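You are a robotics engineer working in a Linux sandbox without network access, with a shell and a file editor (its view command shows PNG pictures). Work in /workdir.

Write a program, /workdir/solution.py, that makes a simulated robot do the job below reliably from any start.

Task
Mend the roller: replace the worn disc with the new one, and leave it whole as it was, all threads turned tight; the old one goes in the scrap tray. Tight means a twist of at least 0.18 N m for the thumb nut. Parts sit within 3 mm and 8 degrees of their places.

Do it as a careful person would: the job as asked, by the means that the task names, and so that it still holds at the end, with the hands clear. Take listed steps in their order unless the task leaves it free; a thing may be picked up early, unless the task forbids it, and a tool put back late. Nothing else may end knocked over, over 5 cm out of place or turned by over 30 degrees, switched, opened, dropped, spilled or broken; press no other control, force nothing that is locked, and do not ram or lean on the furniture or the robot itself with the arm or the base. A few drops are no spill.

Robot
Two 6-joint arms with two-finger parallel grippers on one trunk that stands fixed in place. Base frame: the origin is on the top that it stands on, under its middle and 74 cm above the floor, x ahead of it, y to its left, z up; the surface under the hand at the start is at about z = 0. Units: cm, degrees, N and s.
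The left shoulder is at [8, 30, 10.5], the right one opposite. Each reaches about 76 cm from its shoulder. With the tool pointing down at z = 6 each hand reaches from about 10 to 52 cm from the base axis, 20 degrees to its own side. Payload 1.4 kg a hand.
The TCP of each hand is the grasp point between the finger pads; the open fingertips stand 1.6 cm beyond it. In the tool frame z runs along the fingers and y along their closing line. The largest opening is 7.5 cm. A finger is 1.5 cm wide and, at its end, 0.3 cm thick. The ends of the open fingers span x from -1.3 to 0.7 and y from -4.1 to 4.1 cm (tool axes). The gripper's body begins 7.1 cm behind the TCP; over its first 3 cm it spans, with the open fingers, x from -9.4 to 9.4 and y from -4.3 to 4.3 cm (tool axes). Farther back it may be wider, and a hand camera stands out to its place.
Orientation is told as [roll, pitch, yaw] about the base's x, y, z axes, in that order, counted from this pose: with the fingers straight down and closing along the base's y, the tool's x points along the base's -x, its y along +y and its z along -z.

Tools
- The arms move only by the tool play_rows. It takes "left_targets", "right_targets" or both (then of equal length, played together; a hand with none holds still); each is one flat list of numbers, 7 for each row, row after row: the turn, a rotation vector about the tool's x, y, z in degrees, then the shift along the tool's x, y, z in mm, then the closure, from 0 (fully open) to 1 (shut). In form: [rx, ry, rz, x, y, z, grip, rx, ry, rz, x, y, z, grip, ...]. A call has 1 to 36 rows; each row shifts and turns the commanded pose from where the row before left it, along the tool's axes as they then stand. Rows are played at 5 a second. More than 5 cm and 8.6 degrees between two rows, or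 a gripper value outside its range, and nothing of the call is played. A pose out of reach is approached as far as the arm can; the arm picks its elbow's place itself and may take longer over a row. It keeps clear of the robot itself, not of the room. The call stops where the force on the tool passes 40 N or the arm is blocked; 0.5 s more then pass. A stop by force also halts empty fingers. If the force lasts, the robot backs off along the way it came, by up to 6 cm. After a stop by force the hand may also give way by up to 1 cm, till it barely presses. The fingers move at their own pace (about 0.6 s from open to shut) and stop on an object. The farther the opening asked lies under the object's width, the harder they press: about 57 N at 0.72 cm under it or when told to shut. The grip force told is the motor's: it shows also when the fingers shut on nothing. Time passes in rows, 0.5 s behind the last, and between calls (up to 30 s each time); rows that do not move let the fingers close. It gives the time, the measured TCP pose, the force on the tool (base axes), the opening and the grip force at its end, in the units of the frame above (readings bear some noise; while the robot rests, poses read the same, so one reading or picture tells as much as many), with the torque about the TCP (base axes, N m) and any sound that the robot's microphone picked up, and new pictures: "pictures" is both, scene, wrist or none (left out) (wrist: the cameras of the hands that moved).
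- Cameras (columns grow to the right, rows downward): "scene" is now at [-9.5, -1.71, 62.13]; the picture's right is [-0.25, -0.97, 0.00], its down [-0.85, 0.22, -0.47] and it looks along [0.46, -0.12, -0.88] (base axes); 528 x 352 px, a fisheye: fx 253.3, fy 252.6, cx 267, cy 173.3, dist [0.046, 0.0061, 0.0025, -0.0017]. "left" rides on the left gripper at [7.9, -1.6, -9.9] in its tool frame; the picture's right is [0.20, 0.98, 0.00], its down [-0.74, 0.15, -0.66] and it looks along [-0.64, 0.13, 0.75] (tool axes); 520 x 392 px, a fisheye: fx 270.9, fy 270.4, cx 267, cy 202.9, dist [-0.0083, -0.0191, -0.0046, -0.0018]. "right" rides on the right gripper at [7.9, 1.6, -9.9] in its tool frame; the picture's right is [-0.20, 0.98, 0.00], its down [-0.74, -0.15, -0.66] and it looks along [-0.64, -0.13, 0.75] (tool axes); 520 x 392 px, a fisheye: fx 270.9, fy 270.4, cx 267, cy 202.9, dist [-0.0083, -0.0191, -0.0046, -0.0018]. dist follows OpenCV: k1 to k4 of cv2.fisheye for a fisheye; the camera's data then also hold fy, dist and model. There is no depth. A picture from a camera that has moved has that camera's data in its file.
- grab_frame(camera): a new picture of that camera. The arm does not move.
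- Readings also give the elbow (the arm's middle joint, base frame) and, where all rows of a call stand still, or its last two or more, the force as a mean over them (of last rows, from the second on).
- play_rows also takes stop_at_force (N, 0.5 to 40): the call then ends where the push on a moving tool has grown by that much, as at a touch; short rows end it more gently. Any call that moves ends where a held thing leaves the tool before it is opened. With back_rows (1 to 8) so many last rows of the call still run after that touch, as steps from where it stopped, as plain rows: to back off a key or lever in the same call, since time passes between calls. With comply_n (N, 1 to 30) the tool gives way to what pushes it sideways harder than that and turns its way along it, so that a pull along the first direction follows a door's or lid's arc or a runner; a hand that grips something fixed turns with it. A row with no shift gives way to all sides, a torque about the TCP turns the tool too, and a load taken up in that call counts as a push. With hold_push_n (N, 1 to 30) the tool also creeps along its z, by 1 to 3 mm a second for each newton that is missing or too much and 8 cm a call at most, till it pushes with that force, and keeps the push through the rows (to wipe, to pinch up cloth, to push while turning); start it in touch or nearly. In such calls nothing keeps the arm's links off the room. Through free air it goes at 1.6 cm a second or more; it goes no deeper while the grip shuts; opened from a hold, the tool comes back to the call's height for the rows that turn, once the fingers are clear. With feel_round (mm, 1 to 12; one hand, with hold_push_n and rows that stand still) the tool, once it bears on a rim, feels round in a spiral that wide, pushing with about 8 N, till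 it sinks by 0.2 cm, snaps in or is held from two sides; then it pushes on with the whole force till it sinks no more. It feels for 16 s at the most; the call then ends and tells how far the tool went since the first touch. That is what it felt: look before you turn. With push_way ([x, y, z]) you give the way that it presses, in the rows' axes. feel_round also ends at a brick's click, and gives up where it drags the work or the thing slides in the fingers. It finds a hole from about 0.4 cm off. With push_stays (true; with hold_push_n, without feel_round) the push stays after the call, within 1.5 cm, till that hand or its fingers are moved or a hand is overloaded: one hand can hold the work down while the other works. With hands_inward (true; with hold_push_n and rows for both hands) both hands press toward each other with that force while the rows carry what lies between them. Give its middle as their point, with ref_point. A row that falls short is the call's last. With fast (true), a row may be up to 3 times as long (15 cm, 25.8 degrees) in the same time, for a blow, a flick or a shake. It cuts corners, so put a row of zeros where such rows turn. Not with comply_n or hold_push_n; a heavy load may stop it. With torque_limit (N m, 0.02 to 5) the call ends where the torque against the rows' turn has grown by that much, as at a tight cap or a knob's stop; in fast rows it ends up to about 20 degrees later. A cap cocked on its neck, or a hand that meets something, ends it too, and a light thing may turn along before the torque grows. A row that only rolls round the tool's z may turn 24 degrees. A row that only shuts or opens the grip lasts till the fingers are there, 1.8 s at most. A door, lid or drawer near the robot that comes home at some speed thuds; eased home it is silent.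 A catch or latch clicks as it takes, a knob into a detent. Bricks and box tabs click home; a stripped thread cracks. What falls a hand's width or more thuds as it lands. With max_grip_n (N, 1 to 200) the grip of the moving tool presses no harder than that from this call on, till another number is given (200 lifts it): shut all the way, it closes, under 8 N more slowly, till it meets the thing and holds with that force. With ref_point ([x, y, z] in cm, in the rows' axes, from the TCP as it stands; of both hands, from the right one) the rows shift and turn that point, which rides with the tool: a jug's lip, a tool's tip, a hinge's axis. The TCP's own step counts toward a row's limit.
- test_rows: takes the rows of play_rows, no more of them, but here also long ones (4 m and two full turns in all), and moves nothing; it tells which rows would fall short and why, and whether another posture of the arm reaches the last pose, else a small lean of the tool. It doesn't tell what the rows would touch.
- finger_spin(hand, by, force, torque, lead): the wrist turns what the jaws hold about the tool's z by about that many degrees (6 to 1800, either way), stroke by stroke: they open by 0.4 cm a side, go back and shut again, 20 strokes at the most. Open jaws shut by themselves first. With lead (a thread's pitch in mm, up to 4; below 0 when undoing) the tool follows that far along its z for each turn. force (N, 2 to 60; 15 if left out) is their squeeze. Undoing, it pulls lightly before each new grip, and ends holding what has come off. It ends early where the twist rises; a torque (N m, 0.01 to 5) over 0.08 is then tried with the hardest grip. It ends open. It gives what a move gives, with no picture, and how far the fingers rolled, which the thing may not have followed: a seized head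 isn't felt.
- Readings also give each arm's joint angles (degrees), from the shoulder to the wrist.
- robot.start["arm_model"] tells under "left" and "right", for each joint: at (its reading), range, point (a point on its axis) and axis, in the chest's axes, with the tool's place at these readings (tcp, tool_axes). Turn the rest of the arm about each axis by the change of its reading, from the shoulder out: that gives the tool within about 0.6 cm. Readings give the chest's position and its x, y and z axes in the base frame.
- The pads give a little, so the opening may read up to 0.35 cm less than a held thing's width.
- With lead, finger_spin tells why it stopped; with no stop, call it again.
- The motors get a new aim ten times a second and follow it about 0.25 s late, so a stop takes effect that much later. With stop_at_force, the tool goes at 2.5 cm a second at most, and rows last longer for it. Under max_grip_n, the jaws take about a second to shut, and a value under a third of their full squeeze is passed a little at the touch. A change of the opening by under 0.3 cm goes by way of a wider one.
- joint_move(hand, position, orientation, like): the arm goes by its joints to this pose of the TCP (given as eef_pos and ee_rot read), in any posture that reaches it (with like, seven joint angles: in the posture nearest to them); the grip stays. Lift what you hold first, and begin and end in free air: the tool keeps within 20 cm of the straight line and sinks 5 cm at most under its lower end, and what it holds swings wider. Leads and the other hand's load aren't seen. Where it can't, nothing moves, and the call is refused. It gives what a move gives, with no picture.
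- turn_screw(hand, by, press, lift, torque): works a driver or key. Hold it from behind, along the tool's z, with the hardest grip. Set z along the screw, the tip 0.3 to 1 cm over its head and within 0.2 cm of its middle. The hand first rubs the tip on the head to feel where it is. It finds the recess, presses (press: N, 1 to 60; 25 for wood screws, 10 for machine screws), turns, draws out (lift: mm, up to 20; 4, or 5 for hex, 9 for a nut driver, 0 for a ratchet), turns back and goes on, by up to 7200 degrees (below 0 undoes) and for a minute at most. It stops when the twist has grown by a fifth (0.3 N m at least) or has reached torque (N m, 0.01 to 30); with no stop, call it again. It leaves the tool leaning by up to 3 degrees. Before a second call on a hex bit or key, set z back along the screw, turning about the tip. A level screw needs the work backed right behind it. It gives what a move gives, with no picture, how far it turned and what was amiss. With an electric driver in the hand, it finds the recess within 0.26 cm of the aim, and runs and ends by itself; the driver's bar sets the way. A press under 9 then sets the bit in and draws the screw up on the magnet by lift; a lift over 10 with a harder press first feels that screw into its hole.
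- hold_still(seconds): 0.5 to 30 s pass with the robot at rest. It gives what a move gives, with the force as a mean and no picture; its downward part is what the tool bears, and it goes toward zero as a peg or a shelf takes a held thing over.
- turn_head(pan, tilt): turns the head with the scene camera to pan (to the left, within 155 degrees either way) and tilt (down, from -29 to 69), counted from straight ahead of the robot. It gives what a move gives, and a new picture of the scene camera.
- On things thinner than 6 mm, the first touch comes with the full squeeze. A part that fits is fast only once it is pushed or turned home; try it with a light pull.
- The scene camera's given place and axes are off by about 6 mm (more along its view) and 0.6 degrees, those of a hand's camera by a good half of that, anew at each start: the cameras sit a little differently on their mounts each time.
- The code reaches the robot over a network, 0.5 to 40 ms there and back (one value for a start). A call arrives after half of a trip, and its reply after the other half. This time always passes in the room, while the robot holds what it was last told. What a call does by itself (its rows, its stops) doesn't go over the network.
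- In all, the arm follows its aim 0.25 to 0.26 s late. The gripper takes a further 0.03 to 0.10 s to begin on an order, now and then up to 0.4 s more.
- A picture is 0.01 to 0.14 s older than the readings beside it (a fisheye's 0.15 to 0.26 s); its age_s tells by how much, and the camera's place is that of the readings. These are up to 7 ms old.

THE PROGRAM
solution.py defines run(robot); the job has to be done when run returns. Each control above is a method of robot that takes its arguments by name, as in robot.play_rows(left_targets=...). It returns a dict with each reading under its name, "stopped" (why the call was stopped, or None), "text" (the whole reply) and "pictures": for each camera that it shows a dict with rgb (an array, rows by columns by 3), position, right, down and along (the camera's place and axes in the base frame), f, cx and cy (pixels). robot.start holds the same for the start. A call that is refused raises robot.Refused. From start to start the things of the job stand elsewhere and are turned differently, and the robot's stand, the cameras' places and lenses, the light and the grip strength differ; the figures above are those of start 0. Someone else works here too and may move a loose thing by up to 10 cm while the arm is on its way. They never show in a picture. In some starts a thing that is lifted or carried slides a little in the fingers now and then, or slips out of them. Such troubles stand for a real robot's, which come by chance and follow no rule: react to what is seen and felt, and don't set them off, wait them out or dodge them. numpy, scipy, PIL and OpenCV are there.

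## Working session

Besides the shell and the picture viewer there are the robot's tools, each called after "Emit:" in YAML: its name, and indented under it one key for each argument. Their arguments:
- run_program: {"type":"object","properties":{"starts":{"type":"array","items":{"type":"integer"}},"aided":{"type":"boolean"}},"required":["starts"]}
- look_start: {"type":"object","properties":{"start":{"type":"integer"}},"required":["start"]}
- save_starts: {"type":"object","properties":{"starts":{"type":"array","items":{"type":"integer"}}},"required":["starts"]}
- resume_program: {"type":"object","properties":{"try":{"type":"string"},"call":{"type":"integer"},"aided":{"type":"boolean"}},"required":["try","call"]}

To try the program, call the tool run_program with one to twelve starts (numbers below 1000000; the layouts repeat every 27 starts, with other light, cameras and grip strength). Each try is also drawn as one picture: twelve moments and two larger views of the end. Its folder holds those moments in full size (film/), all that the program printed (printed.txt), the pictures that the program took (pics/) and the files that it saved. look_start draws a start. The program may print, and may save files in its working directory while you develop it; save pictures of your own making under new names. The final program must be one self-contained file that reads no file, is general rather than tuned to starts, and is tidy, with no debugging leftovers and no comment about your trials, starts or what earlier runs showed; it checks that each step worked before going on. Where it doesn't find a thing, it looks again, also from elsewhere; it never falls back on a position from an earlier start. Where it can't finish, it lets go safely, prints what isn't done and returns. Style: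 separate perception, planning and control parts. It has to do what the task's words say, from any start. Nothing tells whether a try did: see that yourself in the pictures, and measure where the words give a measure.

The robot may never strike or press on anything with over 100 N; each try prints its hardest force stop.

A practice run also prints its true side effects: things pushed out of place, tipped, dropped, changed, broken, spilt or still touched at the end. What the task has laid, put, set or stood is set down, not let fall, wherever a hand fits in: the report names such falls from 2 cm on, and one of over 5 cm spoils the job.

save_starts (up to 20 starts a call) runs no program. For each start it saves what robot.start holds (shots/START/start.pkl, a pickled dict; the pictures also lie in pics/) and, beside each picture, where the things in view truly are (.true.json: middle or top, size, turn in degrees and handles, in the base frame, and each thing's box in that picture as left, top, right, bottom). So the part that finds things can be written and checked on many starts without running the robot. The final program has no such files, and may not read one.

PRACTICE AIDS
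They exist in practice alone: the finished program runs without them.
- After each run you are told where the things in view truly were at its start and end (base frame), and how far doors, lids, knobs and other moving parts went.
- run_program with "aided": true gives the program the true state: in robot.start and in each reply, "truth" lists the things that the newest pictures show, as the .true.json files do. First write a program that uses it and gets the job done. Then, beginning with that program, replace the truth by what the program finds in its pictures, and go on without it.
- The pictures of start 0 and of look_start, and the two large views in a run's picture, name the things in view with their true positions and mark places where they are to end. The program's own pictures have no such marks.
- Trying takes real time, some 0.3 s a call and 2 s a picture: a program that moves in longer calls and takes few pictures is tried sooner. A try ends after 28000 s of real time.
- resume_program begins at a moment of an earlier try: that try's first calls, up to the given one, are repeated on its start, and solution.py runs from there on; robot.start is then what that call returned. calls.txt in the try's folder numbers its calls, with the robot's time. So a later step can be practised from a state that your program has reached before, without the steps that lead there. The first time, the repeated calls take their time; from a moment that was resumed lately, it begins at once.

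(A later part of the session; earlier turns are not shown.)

```bash
cd /workdir; cat src/e_arm.py; cat src/z_dev.py; cat src/x4.py; cat dev/tq.py
```

```text
# ======================================================================================
# Control
# ======================================================================================

FIRM_GRIP, LIGHT_GRIP = 200, 16  # limits of the grip force, N


class Calibration:
    """Kalman filter for how far an arm and its camera truly are from their readings."""

    FOOT, OFFSET, PLAY, SAG, MOUNT = (slice(0, 3), slice(3, 9), slice(9, 15), slice(15, 18),
                                      slice(18, 24))
    SLACK = np.array([0.17, 0.08, 0.05, 0.05, 0.08, 0.08])  # degrees of play in each joint

    def __init__(self, kinematics, mount):
        self.kinematics, self.nominal_mount = kinematics, mount
        self.state = np.zeros(24)
        self.state[self.SAG] = 0.02
        self.covariance = np.diag(np.square(np.r_[
            1.2, 1.2, 0.1, 2.0, [1.3] * 5, self.SLACK, 0.01, 0.015, 0.025,
            [0.06] * 3, [0.25 * DEG] * 3]))

    def mount(self, state=None):
        """The camera in the tool frame. Seen fingertips leave it free to turn about them."""
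        twist = (self.state if state is None else state)[self.MOUNT]
        return pose(twist[:3], turn(twist[3:])) @ self.nominal_mount

    def model(self, joints, state=None):
        """The arm's true kinematics near a posture."""
        state = self.state if state is None else state
        _, axes, points = self.kinematics.forward(joints)
        levers = (np.cross(points[5] - points, -UP) * axes).sum(1)
        model = copy(self.kinematics)
        model.rest = model.rest - state[self.OFFSET] - state[self.PLAY]
        model.rest[1:4] -= state[self.SAG] * levers[1:4]
        model.points = model.points + state[self.FOOT]
        model.tool = shifted(model.tool, state[self.FOOT])
        return model

    def error(self, joints, state=None):
        """The motion that takes the tool from where it is read to where it is."""
        read, true = (model.forward(joints)[0]
                      for model in (self.kinematics, self.model(joints, state)))
        return true @ inverse(read)

    def travelled(self, degrees):
        """Joints that have moved lie anew within their play."""
        kept = np.ones(len(self.state))
        kept[self.PLAY] = np.exp(-np.abs(degrees) - 0.05)
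        self.state *= kept
        self.covariance *= np.outer(kept, kept)
        self.covariance[self.PLAY, self.PLAY] += np.diag(
            self.SLACK ** 2 * (1 - kept[self.PLAY] ** 2))

    def camera(self, reading, joints, state=None):
        return self.error(joints, state) @ reading @ self.mount(state)

    def landmark_slopes(self, reading, joints, landmark):
        """How a landmark would seem to move for a change of each state variable."""
        camera = self.camera(reading, joints)
        seeming = [camera @ inverse(self.camera(reading, joints, self.state + step)) @ landmark
                   for step in 1e-4 * np.eye(len(self.state))]
        return np.array([twist_between(landmark, frame) for frame in seeming]).T / 1e-4

    def learn(self, picture, reading, joints, shape, landmark):
        """Locate a hand camera's picture against a landmark, if that is seen well."""
        slopes = self.landmark_slopes(reading, joints, landmark)
        expected = slopes @ self.covariance @ slopes.T + spread(0.02, 0.02, 0.1, 0.1)
        fit = fit_shape([picture], shape, landmark, expected, (6, 4, 3, 2, 2))
        if fit.share < 0.6:
            start = slide_onto_colours(picture, shape, landmark, 70)
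            again = fit_shape([picture], shape, landmark, expected, (14, 10, 8, 5, 3, 2, 2),
                              start=start)
            fit = max(fit, again, key=lambda candidate: candidate.matched)
        note('register', fit.matched, fit.share, twist_between(landmark, fit.frame) / [1, 1, 1, DEG, DEG, DEG])  #DEV
        if fit.share < 0.5 or fit.matched < 60:
            return
        gain = self.covariance @ slopes.T @ np.linalg.inv(expected)
        self.state += gain @ twist_between(landmark, fit.frame)
        self.covariance -= gain @ (expected - fit.covariance) @ gain.T
        picture.camera = landmark @ inverse(fit.frame) @ picture.camera
        picture.located = True


class Arm:
    """One arm, moved in true (calibrated) poses."""

    FULL_OPENING = 7.5
    MAX_ROWS = 36

    def __init__(self, robot, side):
        self.robot, self.side = robot, side
        self.kinematics = Kinematics(robot.start, side)
        self.joints, self.closure = self.kinematics.rest, 0.0
        self.load = self.in_hand = None  # the held part, and its pose in the tool frame
        camera = Picture(robot.start["pictures"][side]).camera
        self.calibration = Calibration(self.kinematics, inverse(self.kinematics.tool) @ camera)
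        self._take(robot.start)
        self.command = self.reading

    def _take(self, reply):
        side = self.side
        self.reply = reply
        self.reading = pose(reply[side + "_eef_pos"], euler(*reply[side + "_ee_rot"]) @ TOOL_DOWN)
        joints = np.array(reply[side + "_joint angles"])[self.kinematics.used]
        self.calibration.travelled(joints - self.joints)
        self.joints, self.opening = joints, reply[side + "_width"]
        self.force = np.array(reply.get(side + "_mean force") or reply[side + "_ft_force"])
        self.torque = np.array(reply[side + "_wrist_torque"])

    @property
    def tool(self):
        return self.calibration.error(self.joints) @ self.reading

    @property
    def yaw(self):
        return bearing(self.tool[:, 1]) - 90

    @property
    def held(self):
        """The pose of the held part."""
        return self.tool @ self.in_hand

    @property
    def model(self):
        return self.calibration.model(self.joints)

    @property
    def hand(self):
        load = [moved(self.in_hand, part_balls(self.load))] if self.load else []
        return np.vstack([hand_balls(self.opening)] + load)

    def as_read(self, goal):
        """What the motors read when the tool truly is at goal."""
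        return inverse(self.calibration.error(self.model.solve(goal)[0])) @ goal

    def play(self, commands, closures=None, **options):
        """Play one row for each commanded pose; False if the robot stopped early."""
        closures = [self.closure] * len(commands) if closures is None else closures
        for first in range(0, len(commands), self.MAX_ROWS):
            rows = []
            for command, closure in list(zip(commands, closures))[first:first + self.MAX_ROWS]:
                step = inverse(self.command) @ command
                rows += [*(turn_of(step[:3, :3]) / DEG), *(10 * step[:3, 3]), closure]
                self.command, self.closure = command, closure
            targets = {self.side + "_targets": [float(value) for value in rows]}
            self._take(self.robot.play_rows(**targets, **options))
            stopped = self.reply["stopped"] or "out of reach" in self.reply["text"]
            if stopped:
                self.command = self.reading
            if self.load and self.opening < 0.5:
                part, self.load = self.load, None
                raise Slip(f"the {part.name} slipped out of the fingers")
            if stopped:
                return False
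        return True

    def move(self, *goals, step=4.5, turn_step=8.4, rest=0, **options):
        """Move through the goals in straight lines, by step cm a row."""
        commands = [self.command]
        for goal in goals:
            commands += between(commands[-1], self.as_read(goal), step, turn_step)
        return self.play(commands[1:] + commands[-1:] * rest, **options)

    def travel(self, goal, obstacles):
        if not any(self.move(*self.model.route(self.tool, goal, self.hand, obstacles))
                   for _ in range(2)):
            raise Trouble(f"the {self.side} arm was held up on its way")
        self.command = twisted(self.command, twist_between(self.command, self.reading) / 2)

    def settle(self, goal, within=0.1, tries=3):
        """Work off what joint friction leaves between the tool and its goal."""
        for _ in range(tries):
            miss = twist_between(self.tool, goal)
            if length(miss[:3]) < within:
                break
            self.play([twisted(self.command, miss * [0.8, 0.8, 0.8, 0.5, 0.5, 0.5])])

    def sink(self, goal, step, steer):
        """Go down to goal in steps; True if something bears the tool before it is there."""
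        lag = 0.0
        while self.tool[2, 3] > goal[2, 3]:
            before = self.tool
            change = twist_between(before, goal) * [0.7, 0.7, 0, 0.3, 0.3, 0.3] * steer
            self.play([shifted(twisted(self.command, change), -step * UP)])
            sunk = before[2, 3] - self.tool[2, 3]
            lag = 0.0 if sunk > 0.6 * step else lag + step - sunk
            note('sink', twist_between(goal, self.tool)[:3], lag)  #DEV
            if lag > (0.3 if self.force[2] > 3 else 0.9):
                return True
        return False

    def grasp(self, part, frame):
        """Shut the fingers on a part with the given pose; False if they do not find it."""
        self.set_opening(0, max_grip_n=FIRM_GRIP)
        if abs(self.opening - 2 * part.radius + 0.15) > 0.45:
            return False
        self.load, self.in_hand = part, inverse(self.tool) @ frame
        self.in_hand[1, 3] = 0
        return True

    def release(self):
        """Take the push off the held part, then open the fingers a little."""
        self.load = None
        self.play([self.reading] * 3, [1.0, 1.0, self.closure_for(self.opening + 1.2)])

    def rise(self, height, step=1.5):
        self.move(shifted(self.tool, height * UP), step=step)

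    def closure_for(self, opening):
        return float(np.clip(1 - opening / self.FULL_OPENING, 0, 1))

    def set_opening(self, opening, **options):
        self.play([self.command], [self.closure_for(opening)], **options)

    def _snap(self):
        self.play([self.command], pictures="wrist")
        return Picture(self.reply["pictures"][self.side])

    def look(self):
        """A picture of the hand camera, with the gripper's own parts blanked out."""
        picture = self._snap()
        picture.camera = self.calibration.mount()
        picture.cover(finger_shape(self.opening) + [(DARK, box(1.9, 7, -7.5, -7.1))], 4)
        picture.camera = self.tool @ picture.camera
        return picture

    def find_own_camera(self):
        """Learn where the camera sits on the hand from how it sees the open fingers."""
        picture = self._snap()
        picture.camera = self.calibration.mount()
        picture.cover([(DARK, box(1.2, 8, -7.5, -5.6))], 0)
        lever = np.eye(6)
        lever[:3, 3:] = np.cross(picture.camera[:3, 3], np.eye(3)).T
        fit = fit_shape([picture], finger_shape(self.opening), pose(),
                        lever @ spread(0.35, 0.35, 0.2, 0.2) @ lever.T, (30, 30, 20, 12, 8, 5, 3, 2, 2))
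        note('fingers', self.side, fit.matched, fit.share, twist_between(pose(), fit.frame) / [1, 1, 1, DEG, DEG, DEG])  #DEV
        if fit.share > 0.6:
            self.calibration.nominal_mount = inverse(fit.frame) @ picture.camera
        return fit.share > 0.6




# ---- DEV
import pickle as _pk, traceback as _tb
np.set_printoptions(precision=2, suppress=True, linewidth=220)
_LOG = []
_NOTES = open('notes.txt', 'w')
def note(*a):
    print('[%d]' % (len(_LOG) - 1), *[('%.2f' % x if isinstance(x, (float, np.floating)) else x) for x in a], file=_NOTES, flush=True)
def _pp(T): return np.r_[T[:3, 3], Rotation.from_matrix(T[:3, :3]).as_euler('xyz', degrees=True)]
def _tp(T): return np.r_[T[:3, 3], Rotation.from_matrix(T[:3, :3] @ TOOL_DOWN).as_euler('xyz', degrees=True)]
class _Rec:
    def __init__(s, robot):
        s._r = robot; s.start = robot.start; s.Refused = robot.Refused; _LOG.append(('start', {}, robot.start)); s.last = {}
    def __getattr__(s, name):
        def call(**kw):
            r = getattr(s._r, name)(**kw); _LOG.append((name, kw, r))
            side = kw.get('hand') or ('left' if 'left_targets' in kw else 'right' if 'right_targets' in kw else None)
            extra = [l[:300] for l in r['text'].split('\n') if not l.startswith(('time', 'left_', 'right_', 'chest', 'head', 'truth', 'left joints allow', 'right joints allow', 'taken'))]
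            if side and side + '_eef_pos' in r:
                note('  .', name[:6], side[0], 't%.0f' % r['time'], r[side + '_eef_pos'], r[side + '_ee_rot'], 'F', r.get(side + '_mean force') or r[side + '_ft_force'], 'T', r[side + '_wrist_torque'], 'w', r[side + '_width'], r[side + '_grasp_force'], *extra)
            elif name != 'test_rows': note('  .', name, *extra)
            if r.get('pictures'):
                for t in r.get('truth') or []:
                    if 'centre' not in t or t['name'] == 'nylon spacer' or (t['name'] == 'disc' and t['centre'][2] in (6.0, 8.8) and t['yaw'] == -90): continue
                    v = (t['centre'], t['yaw'], t['tilt'])
                    if s.last.get(t['name']) != v: note('     TRUTH', t['name'], *v); s.last[t['name']] = v
            return r
        return call
import io as _io
_BASE = [0]
def _key(r): return (r['time'], r.get('left_eef_pos'), r.get('right_eef_pos'))
class _P(_pk.Pickler):
    def persistent_id(s, o):
        if isinstance(o, _Rec): return 'robot'
        if isinstance(o, Part): return [k for k, v in globals().items() if v is o][0]
        if isinstance(o, type) and globals().get(o.__name__) is o: return o.__name__
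def checkpoint(job, index):
    b = _io.BytesIO(); _P(b).dump(job)
    n = max(i for i, l in enumerate(_LOG) if 'time' in l[2])
    if n: _pk.dump((_key(_LOG[n][2]), _BASE[0] + n, index, b.getvalue()), open('ck_%d_call%d.pkl' % (index, _BASE[0] + n), 'wb'))
    note('CHECKPOINT', index, 'call', _BASE[0] + n)
def restore(robot):
    for f, blob in _CK.items():
        key, n, index, data = _pk.loads(bytes.fromhex(blob))
        if np.abs(np.hstack(key) - np.hstack(_key(robot.start))).max() < 0.3:
            class U(_pk.Unpickler):
                def persistent_load(s, i): return robot if i == 'robot' else globals()[i]
            _BASE[0] = n; note('RESTORED', f)
            return U(_io.BytesIO(data)).load(), index
    raise RuntimeError('no checkpoint %s' % (_key(robot.start),))
_CAMS = {}
def _cam(J, arm, p): _CAMS[len(_LOG) - 1] = dict(side=arm.side, camera=p.camera, tool=arm.tool, mount=arm.calibration.mount(), opening=arm.opening, load=arm.load and arm.load.name, held=arm.held if arm.load else None, stand=J.stand, located=p.located, mounted=[q.name for q in J.mounted])
_run = run
def run(robot):
    try: _run(_Rec(robot))
    except Exception: note(_tb.format_exc()); print(_tb.format_exc()[-600:])
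    finally: _pk.dump(_LOG, open('log.pkl', 'wb')); _pk.dump(_CAMS, open('cams.pkl', 'wb'))


_job = run
def run(robot):
    J=_job(robot)
    if J is None: return
    b=J.bench;A=J.nearest_arm(b.on_axis());A.in_hand=J.nut_grip(A);h=NUT.seat
    note('UNDO TEST')
    J.reach_over_shaft(A,NUT,carrying(A.in_hand,b.on_axis(h),A.model.facing(b.on_axis())))
    J.regrip_nut(A,h,-20,200,True)
    for a in np.arange(-20,20,2.5):
        J.swing(A,(h,h),(a,a+2.5),rest=2); note('undo',a,A.torque[2],J.stroke_angle(A)+20)
    J.let_go_of_nut(A,h)
import glob,re,sys
for d in sorted(glob.glob('/workdir/runs/'+sys.argv[1])):
    t=open(d+'/notes.txt').read()
    print(d[-7:],re.findall(r'stroke (\d+) False (\S+)',t),' '.join(re.findall(r'\] tighten \S+ (\S+)',t)[-12:]),'| undo',' '.join('%s'%a[1:] for a,b in re.findall(r'\] undo \S+ (\S+) (\S+)',t)[:16:2]),'| probes',len(re.findall(r'\] probe',t)))
```

```bash
cd /workdir; cat src/a_geom.py src/b_shapes.py src/c_things.py
```

```text
"""Mend the roller: take off nut, flange and worn disc, fit the new disc, close it up again.

Lengths are in cm. A pose is a 4 x 4 matrix in the base frame; a twist is a shift and a
rotation vector (radians) about a named point. The roller's stand is the landmark: each hand
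camera is located against it, which calibrates the arm that carries the camera.
"""
from contextlib import suppress
from copy import copy
from dataclasses import dataclass
from functools import partial

import cv2
import numpy as np
from scipy.spatial.distance import cdist
from scipy.spatial.transform import Rotation


class Trouble(Exception):
    """A step that could not be done."""


class Slip(Trouble):
    """A part is not in the fingers where it should be."""


# ======================================================================================
# Geometry
# ======================================================================================

DEG = np.pi / 180
UP = np.array([0.0, 0.0, 1.0])
TOOL_DOWN = np.diag([-1.0, 1.0, -1.0])


def pose(position=(0, 0, 0), axes=np.eye(3)):
    result = np.eye(4)
    result[:3, :3], result[:3, 3] = axes, position
    return result


def inverse(frame):
    return pose(-frame[:3, :3].T @ frame[:3, 3], frame[:3, :3].T)


def transform(frame, points):
    return np.asarray(points, float) @ frame[:3, :3].T + frame[:3, 3]


def turn(vector):
    return cv2.Rodrigues(np.asarray(vector, float))[0]


def turn_of(axes):
    return Rotation.from_matrix(axes).as_rotvec()


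def euler(roll, pitch, yaw):
    return Rotation.from_euler("xyz", [roll, pitch, yaw], degrees=True).as_matrix()


def upright(xy, z=0.0, yaw=0.0):
    return pose([xy[0], xy[1], z], turn(UP * yaw * DEG))


def shifted(frame, shift):
    return pose(shift) @ frame


def turned(frame, vector, centre):
    axes = turn(vector)
    return pose(centre - axes @ centre, axes) @ frame


def twisted(frame, twist):
    """The frame after a twist about its own origin."""
    return pose(frame[:3, 3] + twist[:3], turn(twist[3:]) @ frame[:3, :3])


def twist_between(first, second):
    return np.r_[second[:3, 3] - first[:3, 3], turn_of(second[:3, :3] @ first[:3, :3].T)]


def bearing(vector):
    return np.arctan2(vector[1], vector[0]) / DEG


def heading(yaw):
    return np.array([np.cos(yaw * DEG), np.sin(yaw * DEG), 0.0])


def wrap(angle, period=360):
    return (angle + period / 2) % period - period / 2


def tilt_of(frame):
    return np.arccos(np.clip(frame[2, 2], -1, 1)) / DEG


def length(vector):
    return np.linalg.norm(vector, axis=-1)


def spread(xy, z, tilt, yaw):
    """Covariance of a twist from its standard deviations in cm and degrees."""
    return np.diag(np.square([xy, xy, z, tilt * DEG, tilt * DEG, yaw * DEG]))


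def first_good(candidates, rate, enough):
    """The first candidate that rates well enough, else the best one; and its rating."""
    best = None, -np.inf
    for candidate in candidates:
        rating = rate(candidate)
        if rating >= enough:
            return candidate, rating
        if rating > best[1]:
            best = candidate, rating
    return best


# ======================================================================================
# Shapes: each is a list of convex solids, given as (colour, corner points)
# ======================================================================================

BACKDROP, GREEN, ORANGE, DARK, RED, METAL, SHINE, WHITE, UNSURE = range(9)

DISC_SEAT, FLANGE_SEAT, NUT_SEAT, STUD_TOP = 10.6, 12.6, 13.6, 15.0
TRAY_HALF, TRAY_FLOOR, TRAY_RIM = (7.5, 6.0), 0.4, 3.5
LEAFLET_HALF_WIDTH = 21


def lathe(*profile, sides=40):
    """Corner points of a body of revolution from (radius, height) pairs."""
    angle = np.arange(sides) * 2 * np.pi / sides
    return np.vstack([np.c_[r * np.cos(angle), r * np.sin(angle), np.full(sides, z)]
                      for r, z in profile])


def cylinder(radius, low, high, sides=40):
    return lathe((radius, low), (radius, high), sides=sides)


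def box(half_x, half_y, low, high):
    return np.array([[x, y, z] for x in (-half_x, half_x) for y in (-half_y, half_y)
                     for z in (low, high)])


def placed(shape, frame):
    return [(colour, transform(frame, points)) for colour, points in shape]


def disc_shape():
    spoke = lathe((0.275, 1.5), (0.19, 2.79), sides=10)[:, [2, 0, 1]]
    return [(ORANGE, cylinder(1.66, 0, 2))] + [
        (ORANGE, transform(upright((0, 0), z, yaw), spoke))
        for yaw in range(10, 360, 20) for z in (0.35, 1.0, 1.65)]


def stand_shape():
    """The stand with the two lower discs and their spacers, which stay on."""
    plate = np.vstack([box(3.97, 4.28, 0.19, 1.01), box(3.78, 4.47, 0.19, 1.01),
                       box(3.78, 4.28, 0, 1.2)])
    shape = [(GREEN, plate), (GREEN, box(1.16, 6.68, 0, 0.48)),
             (GREEN, lathe((2.49, 1.2), (2.2, 4.18))), (WHITE, cylinder(2.18, 4.18, 5))]
    shape += [(WHITE, cylinder(0.45, 0.48, 0.79, 16) + [0, y, 0]) for y in (-5.73, 5.73)]
    for z in (5.0, 7.8):
        shape += placed(disc_shape() + [(WHITE, cylinder(1.55, 2, 2.8))], pose(UP * z))
    return shape


def finger_shape(opening):
    """Both fingers in the tool frame."""
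    tip = [[0.7, 0, 1.42], [0.7, 0.28, 1.42], [-0.46, 0, 1.4], [-0.46, 0.28, 1.4]]
    waist = [[0.7, 0.1, -0.9], [0.7, 0.76, -1.22], [-2.68, 0.1, -0.9]]
    root = [[0.7, 2.53, -5.47], [-5.72, 0.25, -4.9], [1.0, 0.3, -6.2], [0.7, 2.53, -6.2],
            [-6.0, 0.3, -7.0]]
    return [(DARK, (np.array(points) + [0, opening / 2, 0]) * [1, side, 1])
            for side in (-1, 1) for points in (tip + waist, waist + root)]


@dataclass(eq=False)
class Part:
    """A round part; its own frame has its origin in the middle of its underside."""
    name: str
    radius: float
    height: float
    seat: float        # height of its underside on the roller
    tip_height: float  # how far above its underside the fingertips end when they hold it
    shape: list

    @property
    def opening(self):
        """How wide the fingers are when they pass round it."""
        return min(2 * self.radius + 2, 7.5)


def vague(part):
    """A shape that stands for a part whose outline is not to be relied on."""
    return [(UNSURE, cylinder(part.radius + 0.2, -0.2, part.height + 0.1))]


NUT = Part("thumb nut", 1.72, 1.8, NUT_SEAT, 0.45,
           [(DARK, cylinder(1.0, 0, 0.6)), (DARK, cylinder(1.72, 0.6, 1.8))])
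FLANGE = Part("end flange", 2.2, 1.0, FLANGE_SEAT, 0.25,
              [(METAL, cylinder(2.2, 0, 1)), (SHINE, cylinder(2.2, 1, 1))])
WORN_DISC = Part("worn disc", 2.8, 2.0, DISC_SEAT, 0.7, [(UNSURE, cylinder(2.9, 0, 2))])
NEW_DISC = Part("new disc", 2.8, 2.0, DISC_SEAT, 0.5, disc_shape())
STAND = stand_shape()
TRAY = [(RED, np.vstack([cylinder(0.8, 0, TRAY_RIM, 16) + corner
                         for corner in box(TRAY_HALF[0] - 0.8, TRAY_HALF[1] - 0.8, 0, 0)]))]
LEAFLET = [(UNSURE, np.array([[x, side * (LEAFLET_HALF_WIDTH + 1), z] for side in (-1, 1)
                              for x, z in ((0.5, 0), (13.5, 26.5), (19.5, 0))]))]


def likeness(picture, part):
    """How much each pixel has the part's colour."""
    r, g, b = np.moveaxis(picture.balanced, 2, 0)
    green, warm, dark, red = np.moveaxis(picture.colours.clip(0, 1), 2, 0)
    olive = np.clip(((g - b) / (g + b + 0.1) - 0.05) / 0.08, 0, 1)
    if part is NEW_DISC:
        return warm - red
    if part is WORN_DISC:
        return olive * (1 - warm) * (1 - green)
    if part is NUT:
        return dark * (1 - green) * (1 - warm) * (1 - olive)
    tint = (0.3 * r + 0.7 * b - g) / (g + 0.05)  # bare metal is less green than the bench
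    metal = np.clip(tint / 0.035, -1, 1.5) * (picture.balanced.min(2) > 0.55) * (tint < 0.12)
    return metal - np.maximum(warm, olive)


def face_points(radii, height, count=72):
    return lathe(*[(radius, height) for radius in radii], sides=count).reshape(-1, count, 3)


def colour_match(picture, part, frame):
    """How much of the part's colour there is where its top or its middle would be."""
    like = likeness(picture, part)

    def match(height):
        pixels = picture.project(transform(frame, face_points((0.9, 1.15, 1.4), height)))
        seen = picture.sees(pixels)
        return lookup(like, pixels)[seen].mean() if seen.mean() > 0.3 else 0.0

    return max(match(part.height), match(0.6 * part.height))


def bore_yaw(picture, frame):
    """Where the corners of a disc's hexagonal bore point, in the disc's frame."""
    points = face_points(np.arange(0.3, 1.1, 0.03), NEW_DISC.height)
    pixels = picture.project(transform(frame, points)).astype(np.float32)
    red = cv2.remap(picture.smooth[..., 0], pixels, None, cv2.INTER_LINEAR)
    extent = np.clip((0.92 - red / (np.median(red[-4:]) + 1)) / 0.2, 0, 1).sum(0)
    return -np.angle(np.fft.rfft(extent)[6]) / 6 / DEG


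def fit_part(picture, part, guess, leeway, others=()):
    """A part's pose if it is seen near a guess; leeway is (sideways, up, tilt in degrees)."""
    if part is WORN_DISC:  # too ragged for an outline
        return guess if colour_match(picture, part, guess) > 0.5 else None
    keyed = part is NEW_DISC
    covariance = spread(*leeway, 8 if keyed else 0.01)
    searches = [(5, 3, 2, 2)] + [(16, 12, 8, 5, 3, 2, 2)] * (leeway[0] > 0.2)
    fits = (fit_shape([picture], part.shape, guess @ upright((0, 0), 0, yaw), covariance,
                      reaches, others)
            for reaches in searches for yaw in ((0, 7, -7) if keyed else (0,)))
    fit, share = first_good(fits, lambda candidate: candidate.share, 0.75)
    note('fit', part.name, fit.matched, share, colour_match(picture, part, fit.frame), _pp(fit.frame), twist_between(guess, fit.frame)[:3], bore_yaw(picture, fit.frame) if keyed else '')  #DEV
    colour = colour_match(picture, part, fit.frame)
    clear_outline = share > 0.6 and fit.matched > 45
    if share < 0.5 or fit.matched < 11 or colour <= (0 if clear_outline else 0.2):
        return None
    if keyed:  # the bore's corners point at gaps between the spokes, which are seen more exactly
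        return fit.frame @ upright((0, 0), 0, 20 * round(bore_yaw(picture, fit.frame) / 20))
    return fit.frame


def find_part(picture, part, region):
    """The pose of a part that lies in a region of the table's grid, or None."""
    view = plan_view(picture, likeness(picture, part), 0.65 * part.height)
    score = region * (ring_mean(view, 0.5, 0.9 * part.radius)
                      - np.maximum(ring_mean(view, part.radius + 0.5, part.radius + 2), 0))
    for _ in range(4):
        strength, point = best_cell(score)
        note('blob', part.name, strength, point)  #DEV
        if strength < 0.3:
            break
        frame = fit_part(picture, part, upright(point), (0.6, 0.4, 0.5))
        if frame is not None and abs(frame[2, 3]) < 1.5:
            return frame
        score[length(TABLE - point) < 2 * part.radius] = 0
    return None
```

```bash
cd /workdir; cat src/d_plan.py
```

```text
# ======================================================================================
# Planning: things and arms are strings of balls, one (x, y, z, radius) to a row
# ======================================================================================

PAD_END = np.array([0.1, 0.0, 1.42])  # middle of the fingers' end, in the tool frame
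AMPLE_ROOM = 2.5
HOVER = 7.0     # height from which the hand looks before it goes down
STROKE = 136.0  # degrees that the nut is turned with one grip
YAW_CHOICES = sorted(range(-100, 101, 10), key=abs)


def between(first, last, step, turn_step=8.0):
    """Poses along the straight way from first to last, a row apart."""
    twist = twist_between(first, last)
    count = int(np.ceil(max(length(twist[:3]) / step, length(twist[3:]) / DEG / turn_step, 1e-6)))
    return [twisted(first, twist * (i + 1) / count) for i in range(count)]


def hand_pose(point, yaw, lean):
    """Fingers ending at point and closing level, leaning forward along yaw."""
    axes = euler(0, -lean, yaw) @ TOOL_DOWN
    return pose(point - axes @ PAD_END + UP * 0.6 * abs(np.sin(lean * DEG)), axes)


def carrying(in_hand, point, yaw):
    """The tool pose, heading along yaw, that stands a held part upright at point."""
    tool = inverse(in_hand)
    return upright(point, point[2], yaw + 90 - bearing(tool[:3, 1])) @ tool


def beads(radius, gap, *corners):
    """Balls strung along a line through the corners."""
    centres = np.vstack([np.linspace(first, last, int(length(np.subtract(last, first)) / gap) + 2)
                         for first, last in zip(corners, corners[1:])])
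    return np.c_[centres, np.full(len(centres), radius)]


def moved(frame, *strings):
    balls = np.vstack(strings)
    return np.c_[transform(frame, balls[:, :3]), balls[:, 3]]


def gaps(balls, others):
    return (cdist(balls[:, :3], others[:, :3]) - others[:, 3]).min(1) - balls[:, 3]


def part_balls(part):
    half = part.height / 2
    return beads(half, 9, *lathe((part.radius - 0.8 * half, half), sides=12), UP * half)


def hand_balls(opening):
    """Gripper body, camera and fingers, in the tool frame."""
    strings = [beads(2, 3, (-7.4, -4, -9), (-0.5, -5, -9), (-0.5, 5, -9), (-7.4, 4, -9),
                     (-7.4, -4, -9)), beads(2.5, 3, (7.9, -1.6, -9.9), (7.9, 1.6, -9.9))]
    finger = np.array([[0.4, 2.2, -5.5], [0.4, 0.1, 1.2], [-0.9, 0.1, 1.2], [-5.5, 0.3, -5]])
    strings += [beads(0.4, 1.5, *(finger + [0, opening / 2, 0]) * [1, side, 1]) for side in (-1, 1)]
    return np.vstack(strings)


ROLLER_BALLS = np.vstack([
    beads(2.9, 1.5, (0, 0, 0), (0, 0, 8.5)), beads(0.6, 0.6, (0, 0, 11), (0, 0, STUD_TOP - 0.5)),
    beads(1.2, 2, (0, -5.7, -0.3), (0, 5.7, -0.3)),
    beads(1.3, 1.5, (3, 3.5, 0), (3, -3.5, 0), (-3, -3.5, 0), (-3, 3.5, 0), (3, 3.5, 0))])
TRAY_BALLS = np.vstack([beads(0.5, 1.2, *box(TRAY_HALF[0] - 0.3, TRAY_HALF[1] - 0.3, z, z)[
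    [0, 2, 6, 4, 0]]) for z in (1, TRAY_RIM - 0.4)])
LEAFLET_BALLS = np.vstack([beads(1.5, 2, (1.5 + z / 2, -LEAFLET_HALF_WIDTH, z),
                                 (1.5 + z / 2, LEAFLET_HALF_WIDTH, z)) for z in range(0, 27, 2)])
TRUNK_BALLS = np.vstack([beads(5.5, 3, (0, 0, 0), (0, 0, 4)), beads(3, 3, (0, 0, 0), (-9, 0, 35))])


class Kinematics:
    """An arm as its motors read it."""

    def __init__(self, start, side):
        self.side, model = side, start["arm_model"][side]
        chest = pose(start["chest position"], np.array(start["chest axes"]).T)
        self.used = length(np.array(model["axis"])) > 0.5
        self.rest = np.array(model["at"])[self.used]
        self.low, self.high = np.array(model["range"])[self.used].T
        self.points = transform(chest, model["point"])[self.used]
        axes = np.array(model["axis"])[self.used] @ chest[:3, :3].T
        self.axes = axes / length(axes)[:, None]
        tool_axes = Rotation.from_matrix(np.array(model["tool_axes"]).T).as_matrix()
        self.tool = chest @ pose(model["tcp"], tool_axes)
        self.foot = self.points[0] * [1, 1, 0]

    def forward(self, joints):
        """The tool's pose, and each joint's axis and a point on it."""
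        motion, axes, points = np.eye(4), [], []
        for axis, point, change in zip(self.axes, self.points, joints - self.rest):
            axes.append(motion[:3, :3] @ axis)
            points.append(transform(motion, point))
            motion = turned(motion, axes[-1] * change * DEG, points[-1])
        return motion @ self.tool, np.array(axes), np.array(points)

    def solve(self, goal):
        """Joint angles for a tool pose, and the degrees left to the nearest joint limit."""
        joints, scale = self.rest.copy(), np.array([1, 1, 1, 20, 20, 20])
        swing = self.facing(goal[:3, 3]) - self.facing(self.tool[:3, 3])
        joints[0] += swing * self.axes[0, 2]
        joints[5] += (bearing(goal[:3, 1]) - bearing(self.tool[:3, 1]) - swing) * self.axes[5, 2]
        for _ in range(30):
            joints[5] = wrap(joints[5])
            tool, axes, points = self.forward(joints)
            error = twist_between(tool, goal) * scale
            if length(error) < 0.02:
                return joints, np.min([joints - self.low, self.high - joints])
            slopes = np.c_[np.cross(axes, tool[:3, 3] - points), axes] * scale
            step = np.linalg.solve(slopes @ slopes.T + np.eye(6), slopes @ error) / DEG
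            joints += step * min(1, 20 / np.abs(step).max())
        return joints, -90.0

    def facing(self, point):
        return bearing(point - self.foot)

    def balls(self, joints, hand):
        """The foot with the upper arm, the forearm with the wrist, and the hand."""
        tool, _, points = self.forward(joints)
        plate = beads(4, 3, self.foot + [0, -8, -2.5], self.foot + [0, 8, -2.5])
        return (np.vstack([plate, beads(4, 3, self.foot, points[1], points[2])]),
                beads(4.5, 4, *points[2:]), moved(tool, hand))

    def gap(self, joints, hand, obstacles):
        """How near the arm comes to the obstacles, the table or itself."""
        upper_arm, forearm, hand = self.balls(joints, hand)
        bulky = hand[hand[:, 3] > 1.5]
        return min(gaps(np.vstack([forearm, hand]), obstacles).min(), gaps(hand, upper_arm).min(),
                   (bulky[:, 2] - bulky[:, 3]).min() + 1)

    def room(self, tools, hand, obstacles):
        """The least room at some tool poses; two degrees to a joint limit count as 1 cm."""
        least = np.inf
        for tool in tools:
            joints, margin = self.solve(tool)
            least = min(least, margin / 2, self.gap(joints, hand, obstacles))
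        return least

    def route(self, start, goal, hand, obstacles):
        """Tool poses from start to goal by way of the lowest cruising height that leaves room."""
        def joints_at(tool, height):
            joints = self.solve(shifted(tool, UP * max(0, height - tool[2, 3])))[0]
            return np.clip(joints, self.low + 3, self.high - 3)

        def way(height):
            stops = [joints_at(start, 0), joints_at(start, height / 2), joints_at(start, height),
                     joints_at(goal, height), joints_at(goal, height / 2), joints_at(goal, 0)]
            path = stops[:1]
            for first, last in zip(stops, stops[1:]):
                if np.abs(last - first).max() > 0.1:
                    count = len(between(self.forward(first)[0], self.forward(last)[0], 3, 7))
                    path += list(np.linspace(first, last, count + 1)[1:])
            return path

        def spare_room(path):
            """Room is asked for the more, the farther the path is from its ends."""
            room = np.array([self.gap(joints, hand, obstacles) for joints in path])
            growth = 0.6 * np.arange(len(path)) - 0.3
            asked = np.minimum(room[0] + growth, room[-1] + growth[::-1]).clip(max=AMPLE_ROOM)
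            return (room - asked).min()

        path, spare = first_good(map(way, (0, 12, 16, 20, 23, 26, 30)), spare_room, 0)
        note('route', len(path), spare)  #DEV
        return [self.forward(joints)[0] for joints in path[1:-1]] + [goal]

    def rest_pose(self):
        """Swung out to the side, clear of the bench and of the head's view."""
        yaw = 35 * np.sign(self.foot[1])
        return hand_pose(self.foot + 23 * heading(yaw) + 14 * UP, yaw, 10)


class Bench:
    """What is known to be where, and the hand poses that follow from it."""

    def __init__(self):
        self.stand = self.tray = self.leaflet = None
        self.mounted = {part: part.seat for part in (WORN_DISC, FLANGE, NUT)}  # heights
        self.lying = {}         # poses of the parts on the table or in the tray
        self.resting_arms = {}  # their balls
        self.clutter = np.zeros(TABLE.shape[:2], bool)

    def on_axis(self, height=0.0):
        return self.stand[:3, 3] + UP * height

    def on_shaft(self, height):
        return shifted(self.stand, UP * height)

    def roller_shape(self, but=None):
        """The roller as it is now, in the stand's frame."""
        shape, top = list(STAND), DISC_SEAT
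        for part, height in self.mounted.items():
            if part is not but:  # a disc has play on the shaft, so its spokes are no landmark
                shape += placed(vague(part) if part is NEW_DISC else part.shape, pose(UP * height))
                top = max(top, height + part.height)
        return shape + [(UNSURE, cylinder(0.8, top, STUD_TOP + 0.5))]

    def in_tray(self, part):
        return part in self.lying and all(
            np.abs((inverse(self.tray) @ self.lying[part])[:2, 3]) < np.subtract(TRAY_HALF, 1))

    def obstacles(self, model, but=None, roller=True):
        strings = [TRUNK_BALLS]
        strings += [balls for side, balls in self.resting_arms.items() if side != model.side]
        things = [(self.tray, TRAY_BALLS), (self.leaflet, LEAFLET_BALLS)]
        things += [(frame, part_balls(part)) for part, frame in self.lying.items()
                   if part is not but]
        if roller and self.stand is not None:
            things += [(self.stand, ROLLER_BALLS)]
            things += [(self.on_shaft(z), part_balls(part)) for part, z in self.mounted.items()]
        return np.vstack(strings + [moved(*thing) for thing in things if thing[0] is not None])

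    def lean_at_roller(self, model, part):
        """The least lean that lets the hand turn as far as a part needs, and the room then."""
        height, swing = (STUD_TOP + 1, STROKE / 2) if part is NUT else (STUD_TOP + 2.2, 32)
        facing, obstacles = model.facing(self.on_axis()), self.obstacles(model, roller=False)
        return first_good(range(15, 41, 5), lambda lean: model.room(
            [hand_pose(self.on_axis(height), facing + yaw, lean) for yaw in (-swing, swing)],
            hand_balls(part.opening), obstacles), 1.5)[0]

    def lookouts(self, model):
        """Poses from which the hand camera overlooks the table."""
        for reach, swing in ((17, -10), (17, -35), (17, -70), (30, -75), (28, -25), (22, 20)):
            yaw = swing * np.sign(model.foot[1])
            view = hand_pose(model.foot + reach * heading(yaw) + 13.5 * UP, yaw, 3)
            if model.room([view], hand_balls(7.5), self.obstacles(model)) > 1.5:
                yield view

    def side_view(self, model):
        """A pose, well clear of the roller, from which the hand camera sees it."""
        facing, obstacles = model.facing(self.on_axis()), self.obstacles(model)
        views = (hand_pose(self.on_axis(13) - back * heading(facing + yaw), facing + yaw, 25)
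                 for yaw in YAW_CHOICES for back in (14, 12))
        return first_good(views, lambda view: model.room([view], hand_balls(7.5), obstacles),
                          AMPLE_ROOM)[0]

    def top_view(self, model, swing=0):
        yaw = model.facing(self.on_axis()) + swing
        return hand_pose(self.on_axis(STUD_TOP + 2.5) - 2 * heading(yaw), yaw,
                         self.lean_at_roller(model, NEW_DISC) + 3)

    def grip_on(self, part, frame, yaw, lean):
        """The tool pose that grips a part; each finger meets a disc between two spokes."""
        if part in (NEW_DISC, WORN_DISC):
            yaw -= wrap(yaw - bearing(frame[:3, 0]) - 10, 20)
        return hand_pose(frame[:3, 3] + part.tip_height * UP, yaw, lean)

    def mounting_yaw(self, part, in_hand, near):
        """The nearest yaw of the hand at which the held part's bore fits the shaft."""
        frame = carrying(in_hand, self.on_axis(), near) @ in_hand
        mismatch = wrap(bearing(frame[:, 0]) - bearing(self.stand[:, 0]), 60)
        return near - mismatch if part is NEW_DISC else near

    def plan_pick(self, models, part):
        """Arm, yaw and lean for a lying part, if possible with a lean that suits the roller."""
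        frame = self.lying[part]
        models = sorted(models, key=lambda m: length(frame[:3, 3] + self.on_axis() - 2 * m.foot))
        leans = [(model, self.lean_at_roller(model, part)) for model in models]
        obstacles = {model: self.obstacles(model, but=part) for model in models}

        def ways(leans):
            return ((model, model.facing(frame[:3, 3]) + yaw, lean)
                    for model, lean in leans for yaw in YAW_CHOICES)

        def room(way):
            grip = self.grip_on(part, frame, *way[1:])
            return way[0].room([grip, shifted(grip, HOVER * UP)], hand_balls(part.opening),
                               obstacles[way[0]])

        best = first_good(ways(leans), room, 2)
        if best[1] < 0.7:
            others = [(model, lean) for lean in (0, 30, -20) for model in models]
            best = max(best, first_good(ways(others), room, 2), key=lambda found: found[1])
        note('pick', best[0][0].side, best[0][1:], best[1])  #DEV
        if best[1] < -0.7:
            raise Trouble(f"no hand can get at the {part.name}")
        return best[0]

    def plan_parking(self, model, part, in_hand):
        """A bare spot near the roller with room all round, and the hand's yaw there."""
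        obstacles = self.obstacles(model)
        bare = ring_mean(self.clutter.astype(np.float32), 0, part.radius + 3) < 0.01
        spots = TABLE[::8, ::8][bare[::8, ::8]]
        roomy = gaps(np.c_[spots, np.full(len(spots), part.radius)], obstacles) > 4
        in_view = (spots[:, 0] > model.foot[0] + 4) & (spots[:, 0] < self.stand[0, 3] + 4)
        spots = sorted(spots[roomy & in_view], key=lambda spot: length(spot - self.on_axis()))
        ways = ((spot, model.facing(spot) + yaw) for spot in spots[:80] for yaw in (0, 30, -30))
        return self._roomiest(model, part, in_hand, ways, 3.5)

    def plan_scrapping(self, model, in_hand):
        """A spot on the tray's floor, and the hand's yaw there."""
        spot = self.tray[:3, 3] + TRAY_FLOOR * UP
        ways = ((spot, model.facing(spot) + yaw) for yaw in YAW_CHOICES)
        return self._roomiest(model, WORN_DISC, in_hand, ways, 1.5)

    def _roomiest(self, model, part, in_hand, ways, enough):
        obstacles, hand = self.obstacles(model), hand_balls(2 * part.radius + 1)
        way, room = first_good(ways, lambda way: model.room(
            [carrying(in_hand, way[0] + lift * UP, way[1]) for lift in (0, HOVER)],
            hand, obstacles), enough)
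        note('roomiest', way, room)  #DEV
        return way if room > 0 else None
```

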